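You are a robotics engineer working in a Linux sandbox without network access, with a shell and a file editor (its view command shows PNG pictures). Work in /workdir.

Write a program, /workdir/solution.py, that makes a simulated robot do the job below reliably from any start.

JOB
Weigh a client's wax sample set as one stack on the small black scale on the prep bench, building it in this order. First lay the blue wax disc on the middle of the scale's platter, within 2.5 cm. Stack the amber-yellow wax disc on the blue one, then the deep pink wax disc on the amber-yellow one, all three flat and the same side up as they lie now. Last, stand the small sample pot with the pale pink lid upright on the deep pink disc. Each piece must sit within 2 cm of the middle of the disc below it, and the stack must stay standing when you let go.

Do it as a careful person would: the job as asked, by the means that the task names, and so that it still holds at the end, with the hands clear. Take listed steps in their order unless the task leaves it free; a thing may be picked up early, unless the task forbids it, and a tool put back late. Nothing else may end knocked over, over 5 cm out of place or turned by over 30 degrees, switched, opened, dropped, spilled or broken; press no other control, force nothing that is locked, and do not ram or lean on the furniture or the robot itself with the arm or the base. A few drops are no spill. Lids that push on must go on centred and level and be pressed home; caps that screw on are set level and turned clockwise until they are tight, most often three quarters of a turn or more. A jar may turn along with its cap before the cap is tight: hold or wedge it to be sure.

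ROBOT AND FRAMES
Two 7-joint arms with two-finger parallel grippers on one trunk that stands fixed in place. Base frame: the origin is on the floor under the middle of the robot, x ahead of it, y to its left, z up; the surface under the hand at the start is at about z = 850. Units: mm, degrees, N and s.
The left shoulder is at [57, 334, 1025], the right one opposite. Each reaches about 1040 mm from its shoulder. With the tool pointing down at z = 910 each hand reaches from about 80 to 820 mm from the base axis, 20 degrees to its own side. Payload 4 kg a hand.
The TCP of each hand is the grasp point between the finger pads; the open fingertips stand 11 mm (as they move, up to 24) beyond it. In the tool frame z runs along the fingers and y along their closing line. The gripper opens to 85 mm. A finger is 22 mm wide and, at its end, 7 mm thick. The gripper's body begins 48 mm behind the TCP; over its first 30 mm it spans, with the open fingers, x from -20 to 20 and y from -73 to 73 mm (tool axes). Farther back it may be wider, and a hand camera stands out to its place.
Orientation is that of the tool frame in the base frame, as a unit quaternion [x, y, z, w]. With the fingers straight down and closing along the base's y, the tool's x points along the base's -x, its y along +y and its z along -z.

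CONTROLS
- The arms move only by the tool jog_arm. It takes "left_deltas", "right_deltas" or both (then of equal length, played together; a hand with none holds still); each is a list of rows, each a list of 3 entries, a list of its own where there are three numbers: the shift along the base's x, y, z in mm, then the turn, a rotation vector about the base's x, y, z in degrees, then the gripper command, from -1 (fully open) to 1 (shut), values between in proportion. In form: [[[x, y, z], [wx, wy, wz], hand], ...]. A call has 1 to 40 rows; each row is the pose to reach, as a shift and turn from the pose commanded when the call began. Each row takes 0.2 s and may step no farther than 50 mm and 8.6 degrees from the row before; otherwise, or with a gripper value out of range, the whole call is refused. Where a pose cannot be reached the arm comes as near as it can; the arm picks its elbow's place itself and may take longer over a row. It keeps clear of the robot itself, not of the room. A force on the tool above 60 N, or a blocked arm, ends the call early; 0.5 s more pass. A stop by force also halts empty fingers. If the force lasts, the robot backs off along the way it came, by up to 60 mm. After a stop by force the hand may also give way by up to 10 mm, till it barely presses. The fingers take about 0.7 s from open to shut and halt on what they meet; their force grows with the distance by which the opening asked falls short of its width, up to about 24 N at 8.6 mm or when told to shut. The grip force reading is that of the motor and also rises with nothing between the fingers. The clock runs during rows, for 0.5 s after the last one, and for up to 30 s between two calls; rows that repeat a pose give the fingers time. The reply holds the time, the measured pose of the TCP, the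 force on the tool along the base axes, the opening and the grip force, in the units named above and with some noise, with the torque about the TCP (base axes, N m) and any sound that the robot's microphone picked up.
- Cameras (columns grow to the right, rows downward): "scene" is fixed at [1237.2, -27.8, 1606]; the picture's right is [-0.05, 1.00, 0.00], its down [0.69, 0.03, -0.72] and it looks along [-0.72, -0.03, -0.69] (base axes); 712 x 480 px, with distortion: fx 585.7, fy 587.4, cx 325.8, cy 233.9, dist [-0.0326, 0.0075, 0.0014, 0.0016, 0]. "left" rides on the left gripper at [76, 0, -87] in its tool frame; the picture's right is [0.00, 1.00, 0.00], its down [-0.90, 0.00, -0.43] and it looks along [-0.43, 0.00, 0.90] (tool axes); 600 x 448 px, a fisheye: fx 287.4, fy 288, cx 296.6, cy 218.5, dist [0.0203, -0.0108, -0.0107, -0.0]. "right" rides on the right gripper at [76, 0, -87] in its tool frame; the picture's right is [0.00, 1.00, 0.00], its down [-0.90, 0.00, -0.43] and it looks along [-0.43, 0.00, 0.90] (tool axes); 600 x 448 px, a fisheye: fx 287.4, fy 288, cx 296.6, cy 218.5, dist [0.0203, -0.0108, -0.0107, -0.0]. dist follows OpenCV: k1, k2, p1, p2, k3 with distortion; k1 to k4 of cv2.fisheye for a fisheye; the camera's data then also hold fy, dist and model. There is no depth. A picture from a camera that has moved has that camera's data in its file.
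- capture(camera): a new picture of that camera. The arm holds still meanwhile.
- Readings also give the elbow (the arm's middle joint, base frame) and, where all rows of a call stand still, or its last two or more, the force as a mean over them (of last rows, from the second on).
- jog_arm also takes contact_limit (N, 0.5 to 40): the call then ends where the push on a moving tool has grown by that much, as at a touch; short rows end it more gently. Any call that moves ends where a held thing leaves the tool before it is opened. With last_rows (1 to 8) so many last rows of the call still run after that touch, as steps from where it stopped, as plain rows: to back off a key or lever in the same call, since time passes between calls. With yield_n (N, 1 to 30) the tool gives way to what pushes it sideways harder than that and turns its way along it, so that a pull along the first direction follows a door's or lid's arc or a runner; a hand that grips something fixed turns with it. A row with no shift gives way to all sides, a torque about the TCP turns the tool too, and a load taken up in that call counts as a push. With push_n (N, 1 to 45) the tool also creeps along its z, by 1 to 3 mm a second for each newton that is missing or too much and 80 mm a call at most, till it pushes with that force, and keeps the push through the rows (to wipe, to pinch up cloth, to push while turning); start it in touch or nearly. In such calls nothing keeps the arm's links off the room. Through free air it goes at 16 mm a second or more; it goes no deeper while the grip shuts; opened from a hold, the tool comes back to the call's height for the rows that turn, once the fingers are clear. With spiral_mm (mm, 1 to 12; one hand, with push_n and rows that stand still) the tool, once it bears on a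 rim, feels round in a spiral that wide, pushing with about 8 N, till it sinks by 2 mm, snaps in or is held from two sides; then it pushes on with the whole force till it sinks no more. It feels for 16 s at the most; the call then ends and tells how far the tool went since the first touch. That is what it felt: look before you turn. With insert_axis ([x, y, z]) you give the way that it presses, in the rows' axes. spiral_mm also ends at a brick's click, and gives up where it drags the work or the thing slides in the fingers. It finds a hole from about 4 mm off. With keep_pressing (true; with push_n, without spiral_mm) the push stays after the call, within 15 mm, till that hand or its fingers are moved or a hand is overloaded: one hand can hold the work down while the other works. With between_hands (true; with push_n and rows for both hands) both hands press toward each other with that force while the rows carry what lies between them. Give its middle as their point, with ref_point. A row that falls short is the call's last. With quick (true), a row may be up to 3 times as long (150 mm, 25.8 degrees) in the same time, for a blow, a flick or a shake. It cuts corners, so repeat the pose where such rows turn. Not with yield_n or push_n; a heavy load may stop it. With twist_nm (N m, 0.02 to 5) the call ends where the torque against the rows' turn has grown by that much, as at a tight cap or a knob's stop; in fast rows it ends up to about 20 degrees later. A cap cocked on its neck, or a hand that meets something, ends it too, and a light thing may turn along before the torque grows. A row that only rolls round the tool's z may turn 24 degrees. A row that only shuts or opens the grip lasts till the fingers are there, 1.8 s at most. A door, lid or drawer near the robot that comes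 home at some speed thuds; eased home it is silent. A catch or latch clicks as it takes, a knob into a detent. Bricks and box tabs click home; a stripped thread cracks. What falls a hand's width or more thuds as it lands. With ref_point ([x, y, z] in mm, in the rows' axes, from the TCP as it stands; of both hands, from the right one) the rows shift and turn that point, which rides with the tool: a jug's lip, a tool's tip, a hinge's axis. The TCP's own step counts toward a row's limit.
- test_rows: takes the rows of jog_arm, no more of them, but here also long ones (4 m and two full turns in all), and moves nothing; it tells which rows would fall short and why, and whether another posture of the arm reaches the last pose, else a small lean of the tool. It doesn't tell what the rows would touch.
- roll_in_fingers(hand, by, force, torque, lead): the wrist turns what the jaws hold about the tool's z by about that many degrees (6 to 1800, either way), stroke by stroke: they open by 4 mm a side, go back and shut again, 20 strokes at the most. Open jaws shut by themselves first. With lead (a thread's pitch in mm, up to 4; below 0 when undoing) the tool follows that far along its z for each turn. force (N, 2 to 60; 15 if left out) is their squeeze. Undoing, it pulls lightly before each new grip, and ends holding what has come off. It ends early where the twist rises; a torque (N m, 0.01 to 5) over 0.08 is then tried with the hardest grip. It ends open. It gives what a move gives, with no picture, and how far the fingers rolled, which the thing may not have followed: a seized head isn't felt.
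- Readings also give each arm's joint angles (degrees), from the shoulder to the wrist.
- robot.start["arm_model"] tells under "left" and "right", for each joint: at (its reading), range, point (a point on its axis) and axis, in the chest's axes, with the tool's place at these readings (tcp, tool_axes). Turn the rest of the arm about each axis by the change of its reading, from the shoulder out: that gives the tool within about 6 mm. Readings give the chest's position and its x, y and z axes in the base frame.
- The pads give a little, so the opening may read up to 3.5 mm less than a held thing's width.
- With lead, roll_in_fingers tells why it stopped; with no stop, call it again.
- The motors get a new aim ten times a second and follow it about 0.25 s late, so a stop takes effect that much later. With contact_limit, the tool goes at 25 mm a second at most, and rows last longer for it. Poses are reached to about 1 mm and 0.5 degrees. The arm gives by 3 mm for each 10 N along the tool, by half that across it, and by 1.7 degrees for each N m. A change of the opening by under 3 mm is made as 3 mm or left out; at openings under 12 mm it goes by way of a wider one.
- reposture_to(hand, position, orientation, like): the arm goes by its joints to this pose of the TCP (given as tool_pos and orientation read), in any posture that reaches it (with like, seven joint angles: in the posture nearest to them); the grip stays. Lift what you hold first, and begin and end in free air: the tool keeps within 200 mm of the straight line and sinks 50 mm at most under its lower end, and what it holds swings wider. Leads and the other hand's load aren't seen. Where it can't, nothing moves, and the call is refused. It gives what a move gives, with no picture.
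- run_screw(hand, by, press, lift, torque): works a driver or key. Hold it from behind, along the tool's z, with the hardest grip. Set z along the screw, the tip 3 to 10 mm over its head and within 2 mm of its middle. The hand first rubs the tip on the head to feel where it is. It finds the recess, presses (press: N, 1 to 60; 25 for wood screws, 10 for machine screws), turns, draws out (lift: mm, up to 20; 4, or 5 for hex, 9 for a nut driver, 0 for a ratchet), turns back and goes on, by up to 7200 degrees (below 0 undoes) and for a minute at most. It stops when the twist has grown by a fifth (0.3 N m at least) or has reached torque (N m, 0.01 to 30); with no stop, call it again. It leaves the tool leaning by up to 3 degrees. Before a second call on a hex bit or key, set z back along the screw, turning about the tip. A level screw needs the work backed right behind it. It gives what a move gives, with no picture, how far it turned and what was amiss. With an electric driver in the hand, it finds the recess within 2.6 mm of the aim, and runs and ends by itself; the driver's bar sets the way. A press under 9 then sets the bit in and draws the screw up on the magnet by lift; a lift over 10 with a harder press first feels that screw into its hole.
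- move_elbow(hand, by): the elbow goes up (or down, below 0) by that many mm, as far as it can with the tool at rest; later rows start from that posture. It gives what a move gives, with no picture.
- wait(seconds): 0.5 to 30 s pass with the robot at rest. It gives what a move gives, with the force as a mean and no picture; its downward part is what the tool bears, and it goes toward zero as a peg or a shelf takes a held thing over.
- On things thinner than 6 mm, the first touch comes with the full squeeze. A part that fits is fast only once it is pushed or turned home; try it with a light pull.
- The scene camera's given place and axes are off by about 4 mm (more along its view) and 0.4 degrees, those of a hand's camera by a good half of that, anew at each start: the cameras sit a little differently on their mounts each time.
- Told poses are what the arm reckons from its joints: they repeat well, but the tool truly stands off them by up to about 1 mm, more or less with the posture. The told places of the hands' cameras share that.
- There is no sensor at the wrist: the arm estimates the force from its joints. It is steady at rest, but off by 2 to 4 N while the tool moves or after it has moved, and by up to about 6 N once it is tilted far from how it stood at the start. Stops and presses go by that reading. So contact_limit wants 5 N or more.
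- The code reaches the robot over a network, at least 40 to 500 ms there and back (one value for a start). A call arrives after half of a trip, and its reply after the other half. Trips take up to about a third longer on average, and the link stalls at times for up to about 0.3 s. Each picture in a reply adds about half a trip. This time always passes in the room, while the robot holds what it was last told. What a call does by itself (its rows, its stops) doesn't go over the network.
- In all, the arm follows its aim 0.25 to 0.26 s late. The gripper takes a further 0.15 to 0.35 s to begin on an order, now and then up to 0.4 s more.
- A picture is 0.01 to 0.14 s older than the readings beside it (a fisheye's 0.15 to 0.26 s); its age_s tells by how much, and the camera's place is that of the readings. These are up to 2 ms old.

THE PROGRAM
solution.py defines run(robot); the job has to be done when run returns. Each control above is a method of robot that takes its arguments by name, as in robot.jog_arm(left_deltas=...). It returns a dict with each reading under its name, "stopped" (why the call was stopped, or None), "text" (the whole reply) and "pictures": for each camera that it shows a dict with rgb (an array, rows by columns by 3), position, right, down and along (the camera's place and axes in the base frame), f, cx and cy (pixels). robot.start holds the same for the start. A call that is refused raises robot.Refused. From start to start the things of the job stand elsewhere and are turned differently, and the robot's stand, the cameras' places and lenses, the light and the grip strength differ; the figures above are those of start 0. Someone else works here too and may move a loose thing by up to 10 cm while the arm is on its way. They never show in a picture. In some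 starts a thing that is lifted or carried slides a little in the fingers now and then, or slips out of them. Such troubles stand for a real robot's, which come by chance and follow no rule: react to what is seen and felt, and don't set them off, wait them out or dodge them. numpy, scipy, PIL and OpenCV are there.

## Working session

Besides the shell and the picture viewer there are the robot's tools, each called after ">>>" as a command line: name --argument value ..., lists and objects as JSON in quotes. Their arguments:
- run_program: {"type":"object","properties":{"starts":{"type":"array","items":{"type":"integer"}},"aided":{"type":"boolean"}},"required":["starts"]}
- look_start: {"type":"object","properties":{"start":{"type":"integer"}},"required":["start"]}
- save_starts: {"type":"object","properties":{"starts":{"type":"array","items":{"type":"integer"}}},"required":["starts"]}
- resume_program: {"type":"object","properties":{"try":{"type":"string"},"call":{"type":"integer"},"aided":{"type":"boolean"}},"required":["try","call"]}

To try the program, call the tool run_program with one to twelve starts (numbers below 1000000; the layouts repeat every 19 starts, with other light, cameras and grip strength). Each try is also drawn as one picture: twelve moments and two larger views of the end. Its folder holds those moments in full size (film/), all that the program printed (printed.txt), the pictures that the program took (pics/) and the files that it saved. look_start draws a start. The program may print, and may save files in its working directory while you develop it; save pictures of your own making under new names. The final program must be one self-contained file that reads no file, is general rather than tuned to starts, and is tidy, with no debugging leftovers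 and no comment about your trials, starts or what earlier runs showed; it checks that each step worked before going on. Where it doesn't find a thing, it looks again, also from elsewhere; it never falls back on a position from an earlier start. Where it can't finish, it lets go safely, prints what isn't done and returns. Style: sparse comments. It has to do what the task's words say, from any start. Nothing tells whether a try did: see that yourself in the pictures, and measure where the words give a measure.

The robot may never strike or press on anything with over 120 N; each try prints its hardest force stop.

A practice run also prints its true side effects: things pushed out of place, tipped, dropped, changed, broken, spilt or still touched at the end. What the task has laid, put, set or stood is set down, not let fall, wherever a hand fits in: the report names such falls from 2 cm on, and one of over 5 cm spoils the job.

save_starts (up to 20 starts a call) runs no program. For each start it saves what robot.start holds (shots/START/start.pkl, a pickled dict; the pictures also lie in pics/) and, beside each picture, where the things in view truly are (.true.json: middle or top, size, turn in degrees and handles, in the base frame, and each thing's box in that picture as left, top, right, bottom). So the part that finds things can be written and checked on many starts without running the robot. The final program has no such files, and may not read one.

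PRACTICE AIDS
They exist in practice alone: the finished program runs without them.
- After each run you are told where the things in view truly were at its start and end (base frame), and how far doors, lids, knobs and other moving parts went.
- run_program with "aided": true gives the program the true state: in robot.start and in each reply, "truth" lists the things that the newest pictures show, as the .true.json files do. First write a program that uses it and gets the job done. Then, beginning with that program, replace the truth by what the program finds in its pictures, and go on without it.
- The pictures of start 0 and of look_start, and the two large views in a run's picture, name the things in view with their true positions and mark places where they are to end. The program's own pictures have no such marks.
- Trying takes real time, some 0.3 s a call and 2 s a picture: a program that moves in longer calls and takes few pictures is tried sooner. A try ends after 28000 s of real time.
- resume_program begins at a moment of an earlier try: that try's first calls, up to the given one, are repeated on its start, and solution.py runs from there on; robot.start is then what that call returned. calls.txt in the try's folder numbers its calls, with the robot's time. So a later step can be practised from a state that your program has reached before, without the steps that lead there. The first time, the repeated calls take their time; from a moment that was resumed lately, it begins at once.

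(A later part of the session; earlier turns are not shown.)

View /workdir/dev/a.png

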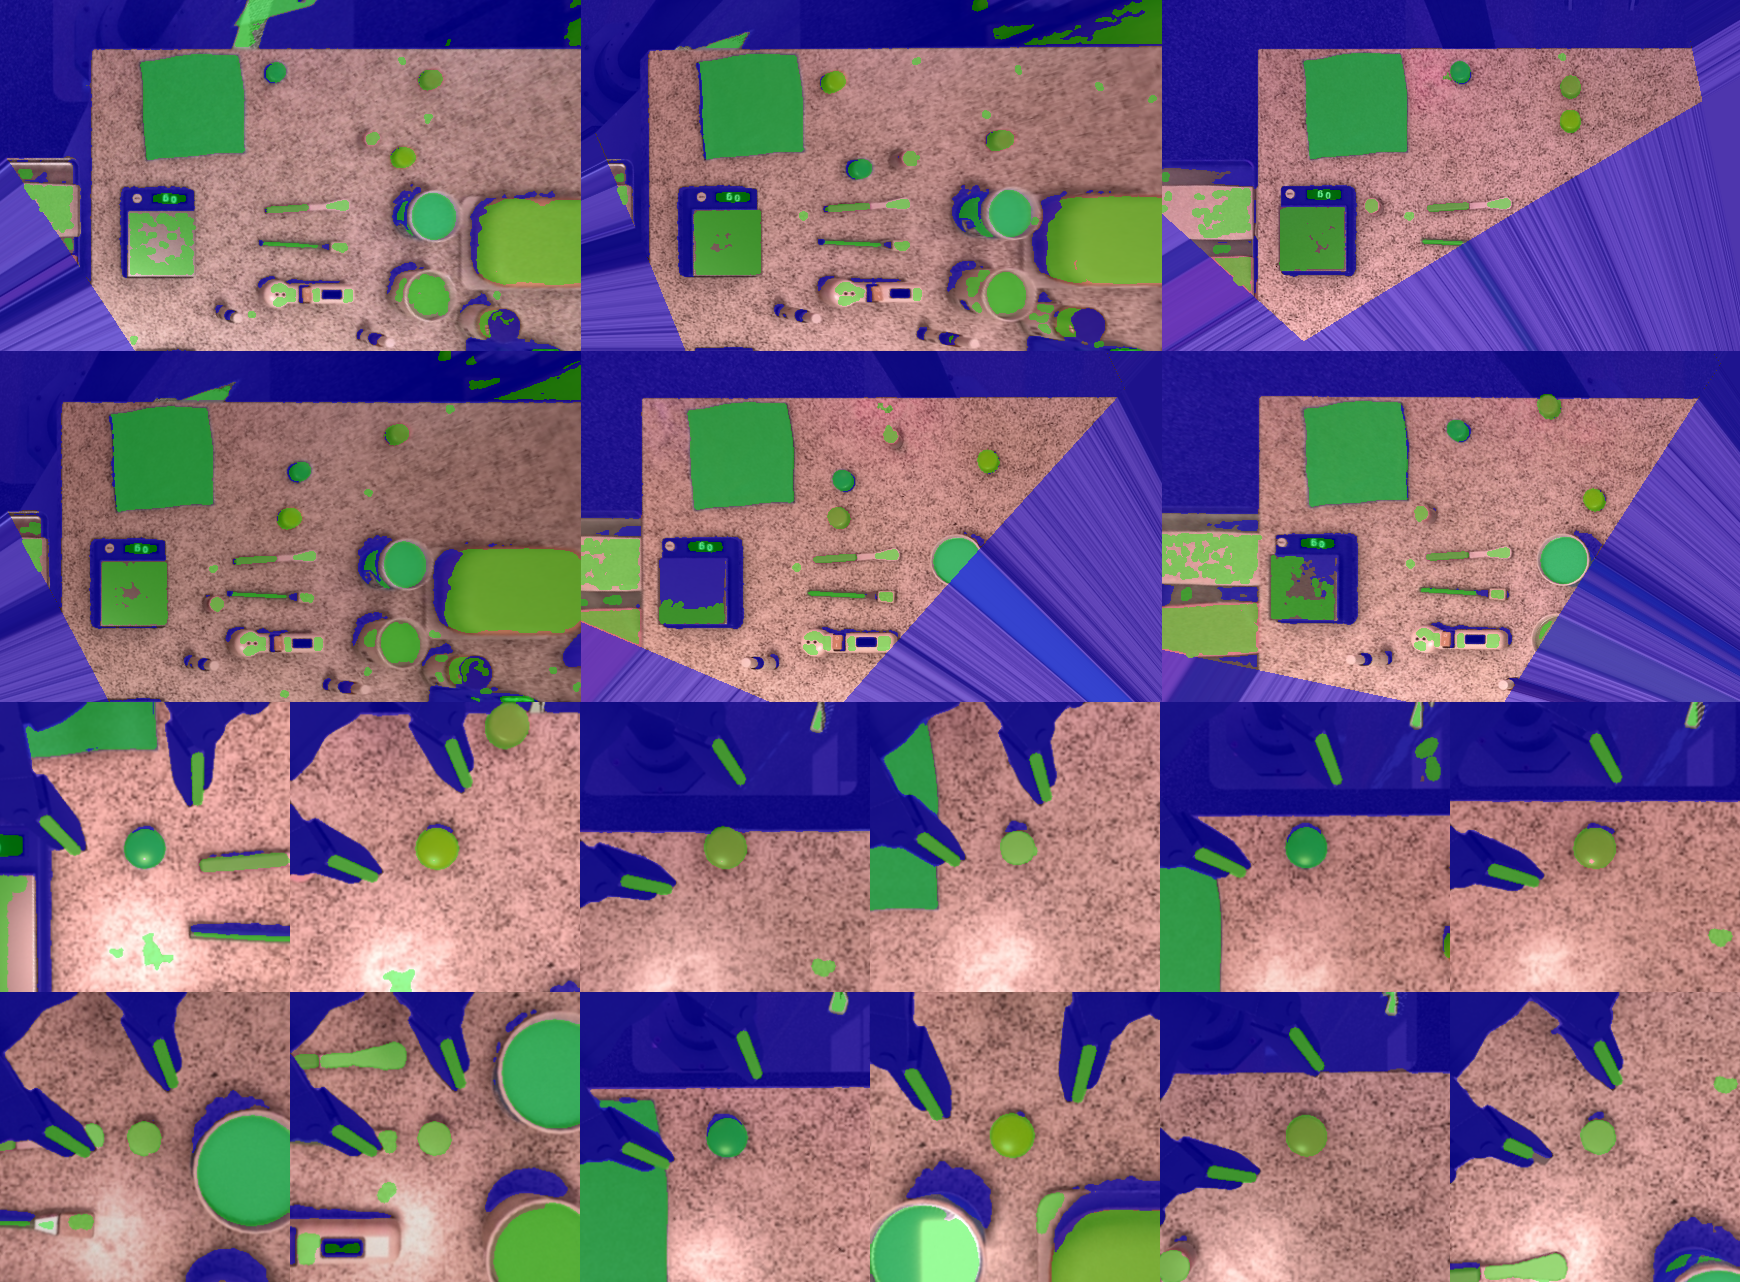

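```bash
cd /workdir && ls -la . dev runs && cat dev/part1.py
```

```text
.:
total 36
drwxr-xr-x  7 agent agent 4096 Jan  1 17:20 .
drwxr-xr-x 22 root  root  4096 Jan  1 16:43 ..
drwxr-xr-x  2 agent agent 4096 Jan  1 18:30 dev
drwxr-xr-x  2 agent agent 4096 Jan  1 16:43 pics
drwxr-xr-x  7 agent agent 4096 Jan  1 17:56 runs
drwxr-xr-x 61 agent agent 4096 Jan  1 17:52 shots
-rw-r--r--  1 agent agent 6052 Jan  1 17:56 solution.py
drwxr-xr-x  3 agent agent 4096 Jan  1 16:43 start0

dev:
total 19032
drwxr-xr-x 2 agent agent    4096 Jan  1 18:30 .
drwxr-xr-x 7 agent agent    4096 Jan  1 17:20 ..
-rw-r--r-- 1 agent agent 3833270 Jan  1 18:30 a.png
-rw-r--r-- 1 agent agent 1470561 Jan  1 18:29 b.png
-rw-r--r-- 1 agent agent     833 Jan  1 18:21 data.py
-rw-r--r-- 1 agent agent 1835401 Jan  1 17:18 h.png
-rw-r--r-- 1 agent agent 3890270 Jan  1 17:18 m0.png
-rw-r--r-- 1 agent agent 3870085 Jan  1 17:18 m1.png
-rw-r--r-- 1 agent agent 3828509 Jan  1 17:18 m2.png
-rw-r--r-- 1 agent agent  695767 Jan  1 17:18 m3.png
-rw-r--r-- 1 agent agent     551 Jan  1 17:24 mont.py
-rw-r--r-- 1 agent agent   12719 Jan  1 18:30 part1.py
-rw-r--r-- 1 agent agent    1229 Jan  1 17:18 summ.py
-rw-r--r-- 1 agent agent     945 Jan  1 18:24 t1.py
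-rw-r--r-- 1 agent agent    1150 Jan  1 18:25 t2.py
-rw-r--r-- 1 agent agent     769 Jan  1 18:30 t3.py
-rw-r--r-- 1 agent agent    1578 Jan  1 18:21 v0.py

runs:
total 28
drwxr-xr-x 7 agent agent 4096 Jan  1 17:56 .
drwxr-xr-x 7 agent agent 4096 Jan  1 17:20 ..
drwxr-xr-x 4 agent agent 4096 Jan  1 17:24 002_start0
drwxr-xr-x 4 agent agent 4096 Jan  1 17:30 003_start5
drwxr-xr-x 4 agent agent 4096 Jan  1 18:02 006_start1
drwxr-xr-x 4 agent agent 4096 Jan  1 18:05 006_start12
drwxr-xr-x 4 agent agent 4096 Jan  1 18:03 006_start2
"""Build the stack of three wax discs and the sample pot on the bench scale.

The right hand does the stacking. It leans forward to reach the scale, which
also lets its camera look straight down. The left hand brings pieces nearer
that the right cannot take.
"""
from collections import namedtuple

import cv2
import numpy as np
from scipy import ndimage
from scipy.spatial.transform import Rotation

BENCH = 850.0
PLATTER = BENCH + 32.5
PANEL = BENCH + 23.0
AREA = (np.array([330.0, -480.0]), np.array([1030.0, 680.0]))
CELL = 2.0
UP = np.array([0.0, 0.0, 1.0])

# rim: height of the outline seen from above; tint: log(R/G), log(B/G) less the bench's.
Piece = namedtuple("Piece", "name radius height rim tint spread")
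PIECES = (
    Piece("blue disc", 20.5, 16.0, 4.0, (-0.57, 0.42), 0.24),
    Piece("amber disc", 20.5, 16.0, 4.0, (0.28, -0.93), 0.40),
    Piece("deep pink disc", 20.5, 16.0, 4.0, (0.57, 0.21), 0.22),
    Piece("sample pot", 15.5, 19.0, 17.0, (0.18, 0.08), 0.11),
)


class Stuck(Exception):
    pass


def heading(yaw):
    a = np.radians(yaw)
    return np.stack([np.cos(a), np.sin(a)], axis=-1)


def turned(points, yaw):
    return points @ np.array([heading(yaw), heading(yaw + 90)])


def lattice(lo, hi, step):
    axes = [np.arange(a, b + 1e-6, step) for a, b in zip(lo, hi)]
    return np.dstack(np.meshgrid(*axes, indexing="ij"))


def span(a, b):
    return np.linalg.norm(np.asarray(a)[..., :2] - np.asarray(b)[..., :2], axis=-1)


def blur(image, sigma):
    return cv2.GaussianBlur(image.astype(np.float32), (0, 0), sigma)


def round_mask(radius):
    reach = int(radius)
    return np.uint8(span(lattice((-reach, -reach), (reach, reach), 1), (0, 0)) <= radius)


def drop_specks(mask, area):
    labels, _ = ndimage.label(mask)
    return mask & (np.bincount(labels.ravel()) >= area)[labels]


def lookup(image, origin, step, points):
    index = np.rint((points - origin) / step).astype(int)
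    index = np.clip(index, 0, np.array(image.shape[:2]) - 1)
    return image[index[..., 0], index[..., 1]]


# ---------------------------------------------------------------- seeing


def log_colour(rgb):
    level = np.log(rgb + 8.0)
    red, green, blue = np.moveaxis(level, -1, 0)
    return np.stack([red - green, blue - green, level.mean(axis=-1)], axis=-1)


def likeness(colour, tint, spread):
    return np.exp(-((colour[..., :2] - tint) ** 2).sum(axis=-1) / spread**2)


def roughness(colour):
    light = blur(colour[..., 2], 0.5)
    return blur(np.abs(light - blur(light, 1.5)), 1.5)


class View:
    """A picture, read on level planes with colours taken relative to the bench."""

    def __init__(self, picture):
        self.picture = picture
        self.eye = np.asarray(picture["position"], float)
        self.rgb = np.asarray(picture["rgb"], np.float32)
        grid = lattice(*AREA, CELL)
        rgb, seen = self.pixels(grid, BENCH)
        seen &= (rgb.max(axis=-1) < 253) & (span(grid, self.eye) < 1.3 * (self.eye[2] - BENCH))
        if seen.sum() < 500:
            raise Stuck("a camera does not show the bench")
        colour = log_colour(rgb)
        bare = seen & (colour[..., 2] >= np.percentile(colour[seen, 2], 55))
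        for reach in (0.3, 0.15, 0.08):
            self.bench = np.median(colour[bare], axis=0)
            off = span(colour, self.bench)
            bare &= off <= max(reach, off[bare].min())
        self.grain = max(np.percentile(roughness(colour)[bare], 60), 0.015)

    def project(self, points):
        pic = self.picture
        x, y, z = ((points - self.eye) @ pic[axis] for axis in ("right", "down", "along"))
        k = list(pic.get("dist", ())) + [0.0] * 5
        if pic.get("model") == "fisheye":
            r = np.hypot(x, y) + 1e-9
            a = np.arctan2(r, z)
            gain = a * (1 + k[0] * a**2 + k[1] * a**4 + k[2] * a**6 + k[3] * a**8) / r
            u, v, seen = x * gain, y * gain, a < 1.03
        else:
            x, y = x / np.maximum(z, 1), y / np.maximum(z, 1)
            q = np.minimum(x * x + y * y, 2.0)
            gain = 1 + k[0] * q + k[1] * q**2 + k[4] * q**3
            u = x * gain + 2 * k[2] * x * y + k[3] * (q + 2 * x * x)
            v = y * gain + 2 * k[3] * x * y + k[2] * (q + 2 * y * y)
            seen = (z > 1) & (q < 2.0)
        u, v = pic["cx"] + pic["f"] * u, pic["cy"] + pic.get("fy", pic["f"]) * v
        rows, columns = self.rgb.shape[:2]
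        return u, v, seen & (u >= 0) & (u <= columns - 1) & (v >= 0) & (v <= rows - 1)

    def pixels(self, grid, z):
        u, v, seen = self.project(np.dstack([grid, np.full(grid.shape[:2], z)]))
        rgb = cv2.remap(self.rgb, np.float32(u), np.float32(v), cv2.INTER_LINEAR,
                        borderMode=cv2.BORDER_REPLICATE)
        return rgb, seen

    def colours(self, grid, z):
        rgb, seen = self.pixels(grid, z)
        return (log_colour(rgb) - self.bench) * seen[..., None], seen

    def shifted(self, xy, z, to_z):
        """Where the line of sight through a point on one plane meets another."""
        return self.eye[:2] + (xy - self.eye[:2]) * (self.eye[2] - to_z) / (self.eye[2] - z)


def find_blobs(view, piece, lo, hi, foot=BENCH):
    """Round patches of the piece's colour and size, as (score, xy), best first."""
    grid = lattice(lo, hi, CELL)
    colour, _ = view.colours(grid, foot + 0.5 * (piece.rim + piece.height))
    lit = np.clip((colour[..., 2] + 1.5) / 0.4, 0, 1)
    match = blur(likeness(blur(colour, 0.7), piece.tint, piece.spread) * lit, 1.2)
    # Reflections can tint the bench like a pale piece, but they leave it speckled.
    plain = 1.0
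    if span(piece.tint, (0, 0)) < 0.3:
        plain = 1 / (1 + (roughness(colour) / (0.6 * view.grain)) ** 4)

    def ring(image, size):
        offsets = np.rint(heading(np.arange(0, 360, 30)) * size * piece.radius / CELL)
        return np.sort([ndimage.shift(image, o, order=0) for o in offsets], axis=0)

    inside = ring(match, 0.6)[:8].mean(axis=0) * plain
    score = blur(inside - ring(match * plain, 1.55)[-4:].mean(axis=0), 1.0)
    peaks = (score == ndimage.maximum_filter(score, 15)) & (score > 0.15)
    return sorted(zip(score[peaks], grid[peaks]), key=lambda blob: -blob[0])


def fit_circle(points, tolerance):
    """Circle through most of the points: centre, radius and the share that lies on it."""
    n = len(points)
    terms, squares = np.c_[2 * points, np.ones(n)], (points**2).sum(axis=1)

    def through(chosen):
        x, y, c = np.linalg.lstsq(terms[chosen], squares[chosen], rcond=None)[0]
        radius = np.sqrt(max(c + x * x + y * y, 0))
        return np.array([x, y]), radius, np.abs(span(points, (x, y)) - radius) < tolerance

    trios = [(i + np.arange(3) * gap) % n for i in range(n) for gap in (n // 3, n // 5)]
    centre, radius, on = max(map(through, trios), key=lambda fit: fit[2].sum())
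    for _ in range(2):
        if on.sum() >= 3:
            centre, radius, on = through(on)
    return centre, radius, on.mean()


def fit_piece(view, piece, xy, foot):
    """Middle of the piece's underside, from its outline in a close view; None if not there."""
    z, radius = foot + piece.rim, piece.radius
    rays = heading(np.arange(0, 360, 7.5))
    for _ in range(3):
        radii = np.arange(0.2 * radius, 1.5 * radius, 0.25)
        grid = xy + rays[:, None] * radii[None, :, None]
        rgb, _ = view.pixels(grid, z)
        colour, _ = view.colours(grid, z)
        own = np.median(colour[:, radii < 0.7 * radius].reshape(-1, 3), axis=0)
        if likeness(own, piece.tint, piece.spread) < 0.2 or own[2] < -1.4:
            return None
        fading = -ndimage.gaussian_filter1d(likeness(colour, own[:2], piece.spread), 3, 1, 1)
        rough = radii[np.argmax(fading * (radii > 0.6 * radius), axis=1)]
        change = np.linalg.norm(ndimage.gaussian_filter1d(rgb, 2, 1, 1), axis=-1)
        edge = radii[np.argmax(change * (np.abs(radii - rough[:, None]) < 1.3), axis=1)]
        shift, radius, share = fit_circle(rays * edge[:, None], 0.7)
        xy = xy + shift
        if not 0.7 < radius / piece.radius < 1.5:
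            return None
    if share < 0.45:
        return None
    depth = view.eye[2] - z
    radius += 0.45 * depth / view.picture["f"]  # blur eats into the outline
    rim_z = view.eye[2] - depth * piece.radius / radius
    return np.r_[view.shifted(xy, z, rim_z), rim_z - piece.rim]


def see_piece(view, piece, near, within):
    """The piece as a hand camera sees it within a distance of an expected place."""
    reach = within + 2 * piece.radius
    for _, xy in find_blobs(view, piece, near[:2] - reach, near[:2] + reach, near[2])[:3]:
        place = fit_piece(view, piece, xy, near[2])
        if place is not None and span(place, near) < within and place[2] > BENCH - 15:
            return place
    return None


def find_clutter(view, grid, step):
    """Masks of the things on the bench, of its bare top, and of what is blue."""
    colour, seen = view.colours(grid, BENCH + 4)
    soft = blur(colour, 2.4 / step)
    lit = seen & (soft[..., 2] > -0.6)
    coloured = seen & (span(soft, (0, 0)) > np.where(lit, 0.26, 0.4))
    light = blur(colour[..., 2], 0.8)
    window = round_mask(2.5 if step >= CELL else 3)
    contrast = cv2.dilate(light, window) - cv2.erode(light, window)
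    speckled = lit & ~coloured
    usual = blur(np.minimum(contrast, 0.35) * speckled, 40 / step) / (blur(speckled, 40 / step) + 1e-3)
    smooth = speckled & (contrast < 0.3 * usual) & (soft[..., 1] < 0.03 + 2 * (soft[..., 0] + 0.08))
    smooth = ndimage.binary_dilation(drop_specks(smooth, 40 / step**2), round_mask(5 / step))
    things = drop_specks(coloured, 80 / step**2) | smooth
    return things, lit & ~things, likeness(soft, PIECES[0].tint, 0.3) > 0.4


def wide_parts(mask, radius, step):
    core = ndimage.distance_transform_edt(mask) * step > radius
    return core if not core.any() else ndimage.distance_transform_edt(~core) * step < radius + 1


class Scale(namedtuple("Scale", "middle yaw")):
    """Its own axes start at the platter's middle; the first points away from the display."""

    DIGITS = np.array([-85.0, 18.0])
    BUTTON = np.array([-86.0, -46.0])

    def own(self, points):
        return turned(np.asarray(points)[..., :2] - self.middle, -self.yaw)

    def off_platter(self, points):
        return np.abs(self.own(points)).max(axis=-1) - 64

    def off_body(self, points):
        return (np.abs(self.own(points) + (17, 0)) - (87, 70)).max(axis=-1)


def scale_face():
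    """Points on and round the front panel, with their log brightness against the bench."""
    points = lattice((-114, -78), (-69, 78), 3.0).reshape(-1, 2)
    from_digits = np.abs(points - Scale.DIGITS)
    light = np.where((points[:, 0] > -102) & (np.abs(points[:, 1]) < 67), -1.15, -0.15)
    light[(from_digits < (10, 34)).all(axis=1)] = -2.2
    light[span(points, Scale.BUTTON) < 9.5] = 0.0
    keep = ~(from_digits < (10, 22)).all(axis=1)
    return points[keep], light[keep]


def find_scale(view):
    """Match the scale's panel and plain platter round each patch of glowing cyan digits."""
    grid = lattice(*AREA, CELL)
    colour, _ = view.colours(grid, PANEL)
    light = blur(colour[..., 2], 0.6)
    cyan = np.clip(-colour[..., 0] - 0.25 - 2 * np.clip(colour[..., 1] - 0.2, 0, 9), 0, 0.5)
    glow = blur(cyan * np.clip(light - ndimage.minimum_filter(light, 9) - 0.5, 0, 1), 4)
    grain = roughness(view.colours(grid, PLATTER)[0])
    plain = np.clip(1 - grain / 0.03, 0, 1)
    face, shades = scale_face()
    shades = (shades - shades.mean()) / shades.std()
    platter = lattice((-48, -48), (48, 48), 12.0).reshape(-1, 2)

    def best(digits, yaws, reach, step):
        fits = []
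        for yaw in yaws:
            middles = digits - turned(Scale.DIGITS, yaw)
            middles = lattice(middles - reach, middles + reach, step).reshape(-1, 1, 2)
            got = lookup(light, AREA[0], CELL, middles + turned(face, yaw))
            score = (got * shades).mean(axis=1) / (got.std(axis=1) + 0.05)
            score += 0.4 * lookup(plain, AREA[0], CELL, middles + turned(platter, yaw)).mean(axis=1)
            fits.append((score.max(), Scale(middles[score.argmax(), 0], yaw)))
        return max(fits, key=lambda fit: fit[0])

    peaks = (glow == ndimage.maximum_filter(glow, 25)) & (glow > 0.02)
    seeds = grid[peaks][np.argsort(-glow[peaks])[:5]]
    if not len(seeds):
        return None
    _, scale = max((best(seed, range(-180, 180, 6), 12, 4) for seed in seeds), key=lambda fit: fit[0])
    digits = scale.middle + turned(Scale.DIGITS, scale.yaw)
    score, scale = best(digits, scale.yaw + np.arange(-6, 6.1, 0.75), 5, 1)
    DEBUG['scale'] = score
    return scale if score > 0.75 else None
DEBUG = {}
```

```bash
cd /workdir && cat solution.py && cat dev/data.py dev/t1.py dev/t2.py dev/t3.py dev/mont.py
```

```text
import numpy as np, pickle
from scipy.spatial.transform import Rotation as Rot

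def attitude(yaw, lean=30):
    y, l = np.radians([yaw, lean])
    z = np.array([np.sin(l)*np.cos(y), np.sin(l)*np.sin(y), -np.cos(l)])
    x = np.array([np.cos(l)*np.cos(y), np.cos(l)*np.sin(y), np.sin(l)])
    return Rot.from_matrix(np.c_[x, np.cross(z, x), z])
def U(yaw): return np.array([np.cos(np.radians(yaw)), np.sin(np.radians(yaw)), 0])
out = open('trace.txt', 'w')
class Arm:
    def __init__(s, robot, side):
        s.robot, s.side, s.r, s.g = robot, side, robot.start, -1.0
        s.sh = np.array([60, 335. if side == 'left' else -335.])
    @property
    def pos(s): return np.array(s.r[s.side+'_tool_pos'], float)
    @property
    def rot(s): return Rot.from_quat(s.r[s.side+'_orientation'])
    @property
    def opening(s): return s.r[s.side+'_opening']
    def jog(s, rows, **k):
        s.r = s.robot.jog_arm(**{s.side+'_deltas': rows}, **k)
        print(s.side, s.r['time_s'], s.r['stopped'], s.pos, s.r[s.side+'_opening'], s.r[s.side+'_grip_force'], s.r[s.side+'_ft_force'], s.r[s.side+'_joint angles'], [l for l in s.r['text'].split('\n') if 'sound' in l or 'short' in l], file=out, flush=True)
        return s.r['stopped']
    def move(s, p, R=None, step=35, **k):
        d = np.array(p)-s.pos
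        w = np.zeros(3) if R is None else (R*s.rot.inv()).as_rotvec(degrees=True)
        n = min(40, int(max(np.linalg.norm(d)/step, np.linalg.norm(w)/7))+1)
        return s.jog([[(d*i/n).tolist(), (w*i/n).tolist(), s.g] for i in range(1, n+1)], **k)
    def grip(s, w):
        s.g = 1-2*w/85
        s.jog([[[0,0,0],[0,0,0],s.g]]*2)
    def flip(s):
        m = s.robot.start['arm_model'][s.side]
        sign = -np.sign(m['at'][6]*m['axis'][6][2])
        s.jog([[[0,0,0],[0,0,sign*180*i/9], s.g] for i in range(1,10)])
    def bearing(s, c): return np.degrees(np.arctan2(*(np.array(c[:2])-s.sh)[::-1]))

def run(robot):
    T = {t['name']: t for t in robot.start['truth']}
    R = Arm(robot, 'right'); L = Arm(robot, 'left')
    log = []
    def cap(a, tag, n=None):
        c = a.side if a else 'scene'
        r = robot.capture(camera=c); T.update({t['name']: t for t in r['truth']})
        log.append(dict(tag=tag, name=n, cam=c, pic=r['pictures'][c], truth=r['truth'], tcp=a.pos if a else None, rot=a.rot.as_quat() if a else None, opening=a.opening if a else None))
        if n: print('   ', tag, n, T[n]['centre'], T[n]['tilt'], (np.array(T[n]['centre'])-a.pos).round(1) if a else '', file=out, flush=True)
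    def where(n): return np.array(T[n]['centre'], float)
    park = [330, 560, 1150]
    L.move(park); L.flip(); R.flip()
    pan = np.array(T['bench scale pan']['top'], float)
    yp = R.bearing(pan)
    R.move(pan+[0, 0, 130]-60*U(yp), attitude(yp)); cap(R, 'scale'); cap(None, 'scale')
    def pick(a, n):
        w = T[n]['size'][0]
        c = where(n); yaw = a.bearing(c)
        if a is L and c[0] > 690: yaw += 45 if c[1] < T.get('open tub of contact gel', {'centre': [0, 340]})['centre'][1] else -45
        u = U(yaw)
        g = np.r_[c[:2], T[n]['foot_top_z'][0]+26.3]-5*u
        a.g = 1-2*(w+14)/85
        if a.pos[2] < 985: a.move(np.r_[a.pos[:2], 1000])
        a.move(g+[0,0,110]-30*u, attitude(yaw)); cap(a, 'hover', n)
        if np.linalg.norm(where(n)-c) > 3: return False
        a.move(g+[0,0,32]); cap(a, 'low', n)
        if np.linalg.norm(where(n)-c) > 3: print('moved', n); return False
        a.move(g+[0,0,2], step=10, contact_limit=8)
        a.move(g-[0,0,9], step=0.8, contact_limit=5)
        print('touch', round(a.pos[2]-T[n]['foot_top_z'][0], 1), file=out)
        a.move(np.r_[g[:2], a.pos[2]+3.2]); cap(a, 'at', n)
        if np.linalg.norm(where(n)-c) > 3: print('moved late', n); return False
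        a.grip(w-13)
        if a.opening < w-6: print('missed', n); return False
        st = a.move(a.pos+[0,0,28], step=14); cap(a, 'lifted', n)
        if a.opening < w-6: print('lost lifting', n, where(n), T[n]['tilt']); return False
        return True
    def place(a, n, spot, via):
        w = T[n]['size'][0]
        yaw = a.bearing(spot); u = U(yaw)
        p = spot+[0,0,26.3]-5*u
        for q in via+[p+[0,0,10]-45*u+45*U(yaw+90)]:
            st = a.move(q, attitude(yaw), step=25)
            if st or a.opening < w-6:
                cap(a, 'lost', n); cap(None, 'lost', n); print('lost', n, a.pos, where(n), T[n]['tilt']); return False
        cap(a, 'before', n)
        off = where(n)-a.pos
        p[:2] = spot[:2]-off[:2]
        a.move(p+[0,0,8], step=15); cap(a, 'over', n)
        if a.opening < w-6: print('lost over', n, where(n), T[n]['tilt']); return False
        a.move(p-[0,0,7], step=0.8, contact_limit=5); cap(a, 'down', n)
        print('set', n, round(a.pos[2]-spot[2], 1), where(n)-a.pos, T[n]['tilt'], a.opening)
        a.grip(w+14)
        a.move(a.pos+[0,0,30], step=15)
        a.move(p+[0,0,70]-30*u); cap(a, 'after', n)
        return True
    spot = pan.copy()
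    for n in ['azulene wax tablet', 'honey wax tablet', 'rose wax tablet', 'sample pot of cream']:
        for attempt in range(8):
            cap(None, 'find', n)
            c = where(n)
            if np.linalg.norm(c[:2]-R.sh) > 850:
                R.move(np.r_[R.pos[:2], 1050]); R.move([560, -330, 1080], attitude(0))
                if pick(L, n):
                    others = [where(m) for m in T if ('tablet' in m or 'pot' in m) and m != n]
                    cand = [np.array([x, y, 850.]) for x in (500, 560, 620) for y in (90, 130, 170, 210)]
                    s = max(cand, key=lambda q: min(120, min(np.linalg.norm(q[:2]-o[:2]) for o in others)))
                    place(L, n, s, [])
                L.move(np.r_[L.pos[:2], 1050]); L.move(park, attitude(0))
                continue
            if not pick(R, n): continue
            if place(R, n, spot, [np.r_[pan[0]-110, pan[1]+130, 905], np.r_[pan[0]-100, pan[1]+115, spot[2]+38]]): break
        spot = np.r_[where(n)[:2], T[n]['foot_top_z'][1]]
    cap(None, 'end')
    pickle.dump(log, open('log.pkl', 'wb'))
import pickle,json,glob,numpy as np,os
NAMES={'blue':'azulene wax tablet','amber':'honey wax tablet','pink':'rose wax tablet','pot':'sample pot of cream'}
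def starts(rng=None):
    for s in sorted(int(x) for x in os.listdir('/workdir/shots')):
        if rng is not None and s not in rng: continue
        d=pickle.load(open(f'/workdir/shots/{s}/start.pkl','rb')); T={}
        for c in ['scene','left','right']:
            for t in json.load(open(f'/workdir/shots/{s}/pics/000_{c}.true.json'))['things']: T.setdefault(t['name'],t)
        yield s,d,T
def logs(pat='*'):
    for f in sorted(glob.glob(f'/workdir/runs/{pat}/log.pkl')):
        if '002_' in f: continue
        for i,e in enumerate(pickle.load(open(f,'rb'))):
            e['id']=f.split('/')[-2]+':%d'%i; e['T']={t['name']:t for t in e['truth']}
            yield e
from data import *; from part1 import *; import time,collections
np.set_printoptions(precision=2,suppress=True,linewidth=200)
R=collections.defaultdict(list); t0=time.time(); n=0
for s,d,T in starts():
    v=View(d['pictures']['scene']); n+=1
    for p,nm in zip(PIECES,NAMES.values()):
        B=find_blobs(v,p,*AREA); c=np.array(T[nm]['centre'])
        good=[b for b in B if span(b[1],c)<25]; bad=[b for b in B if span(b[1],c)>=25]
        g=good[0][0] if good else 0; b=bad[0][0] if bad else 0
        R[p.name].append((g,b,span(good[0][1],c) if good else 99))
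        if g<b+0.1 or g<0.35: print(s,p.name,c,good[:1],bad[:2])
    sc=find_scale(v); c=np.array(T['bench scale pan']['top'])
    if sc is None or span(sc.middle,c)>18 or abs(sc.yaw)>6: print(s,'scale',sc,c,DEBUG)
    if sc: R['scale'].append((DEBUG['scale'],span(sc.middle,c),sc.yaw))
for k in R: print(k,*np.percentile(R[k],[0,5,50,95,100],axis=0).T)
print((time.time()-t0)/n)
from data import *; from part1 import *; import time,collections,sys
np.set_printoptions(precision=1,suppress=True,linewidth=200)
R=collections.defaultdict(list); P=dict(zip(NAMES.values(),PIECES))
for e in logs(*sys.argv[1:]):
    if e['cam']=='scene': continue
    v=View(e['pic'])
    if e['tag']=='scale':
        sc=find_scale(v); print(e['id'],sc and (sc.middle-e['T']['bench scale pan']['top'][:2],sc.yaw),DEBUG); continue
    todo=[(e['name'],e['tag'])]
    if e['tag']=='before' and e['cam']=='right' and list(P).index(e['name'])>0: todo.append((list(P)[list(P).index(e['name'])-1],'stack'))
    for n,tag in todo:
        p=P[n]; t=e['T'][n]; c=np.r_[t['centre'][:2],t['centre'][2]-p.height/2]
        f=see_piece(v,p,c+np.array([5,-4,3]),40)
        if f is None: print(e['id'],tag,p.name,'none',c-e['tcp']); continue
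        ax=Rotation.from_quat(e['rot']).apply([0,0,1]); yaw=np.degrees(np.arctan2(ax[1],ax[0]))
        R[e['id'].split(':')[0],e['cam'],p.radius,tag if tag in('hover','stack','after','low') else 'near'].append(np.r_[turned((f-c)[:2],-yaw),(f-c)[2]])
for k in sorted(R): print(k,len(R[k]),np.mean(R[k],0),np.std(R[k],0))
from data import *; from part1 import *
o=[]
def paint(im,m):
    im[m[0]]=im[m[0]]*0.6+(0,100,0); k=~m[0]&~m[1]; im[k]=im[k]*0.5+(0,0,120); return im
for s,d,T in starts([2,17,32,14,5,45]):
    v=View(d['pictures']['scene']); g=lattice(*AREA,CELL); o.append(paint(v.pixels(g,854)[0],find_clutter(v,g,CELL)))
a=np.vstack([np.hstack(o[:3]),np.hstack(o[3:])])
o=[]
for e in logs():
    if e['tag']=='hover':
        v=View(e['pic']); c=np.array(e['T'][e['name']]['centre'][:2]); g=lattice(c-140,c+140,1); o.append(cv2.resize(paint(v.pixels(g,854)[0],find_clutter(v,g,1)),(290,290)))
o=[o[i] for i in (0,1,4,5,7,9,10,11,13,15,17,18)]
b=np.vstack([np.hstack(o[:6]),np.hstack(o[6:])])
cv2.imwrite('a.png',np.clip(np.vstack([a[:,:1740],b]),0,255).astype(np.uint8)[:,:,::-1])
import sys,cv2,glob,numpy as np,os
def mont(files,out,cols=3,scale=1.0):
    ims=[]
    for f in files:
        im=cv2.imread(f); im=cv2.resize(im,(int(600*scale),int(448*scale)),interpolation=cv2.INTER_AREA)
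        cv2.putText(im,'/'.join(f.split('/')[-3::2]),(3,14),0,0.45,(0,255,0),1); ims.append(im)
    while len(ims)%cols: ims.append(np.zeros_like(ims[0]))
    cv2.imwrite(out,np.vstack([np.hstack(ims[i:i+cols]) for i in range(0,len(ims),cols)]))
if __name__=='__main__':
    mont(sys.argv[4:],sys.argv[1],int(sys.argv[2]),float(sys.argv[3]))
```

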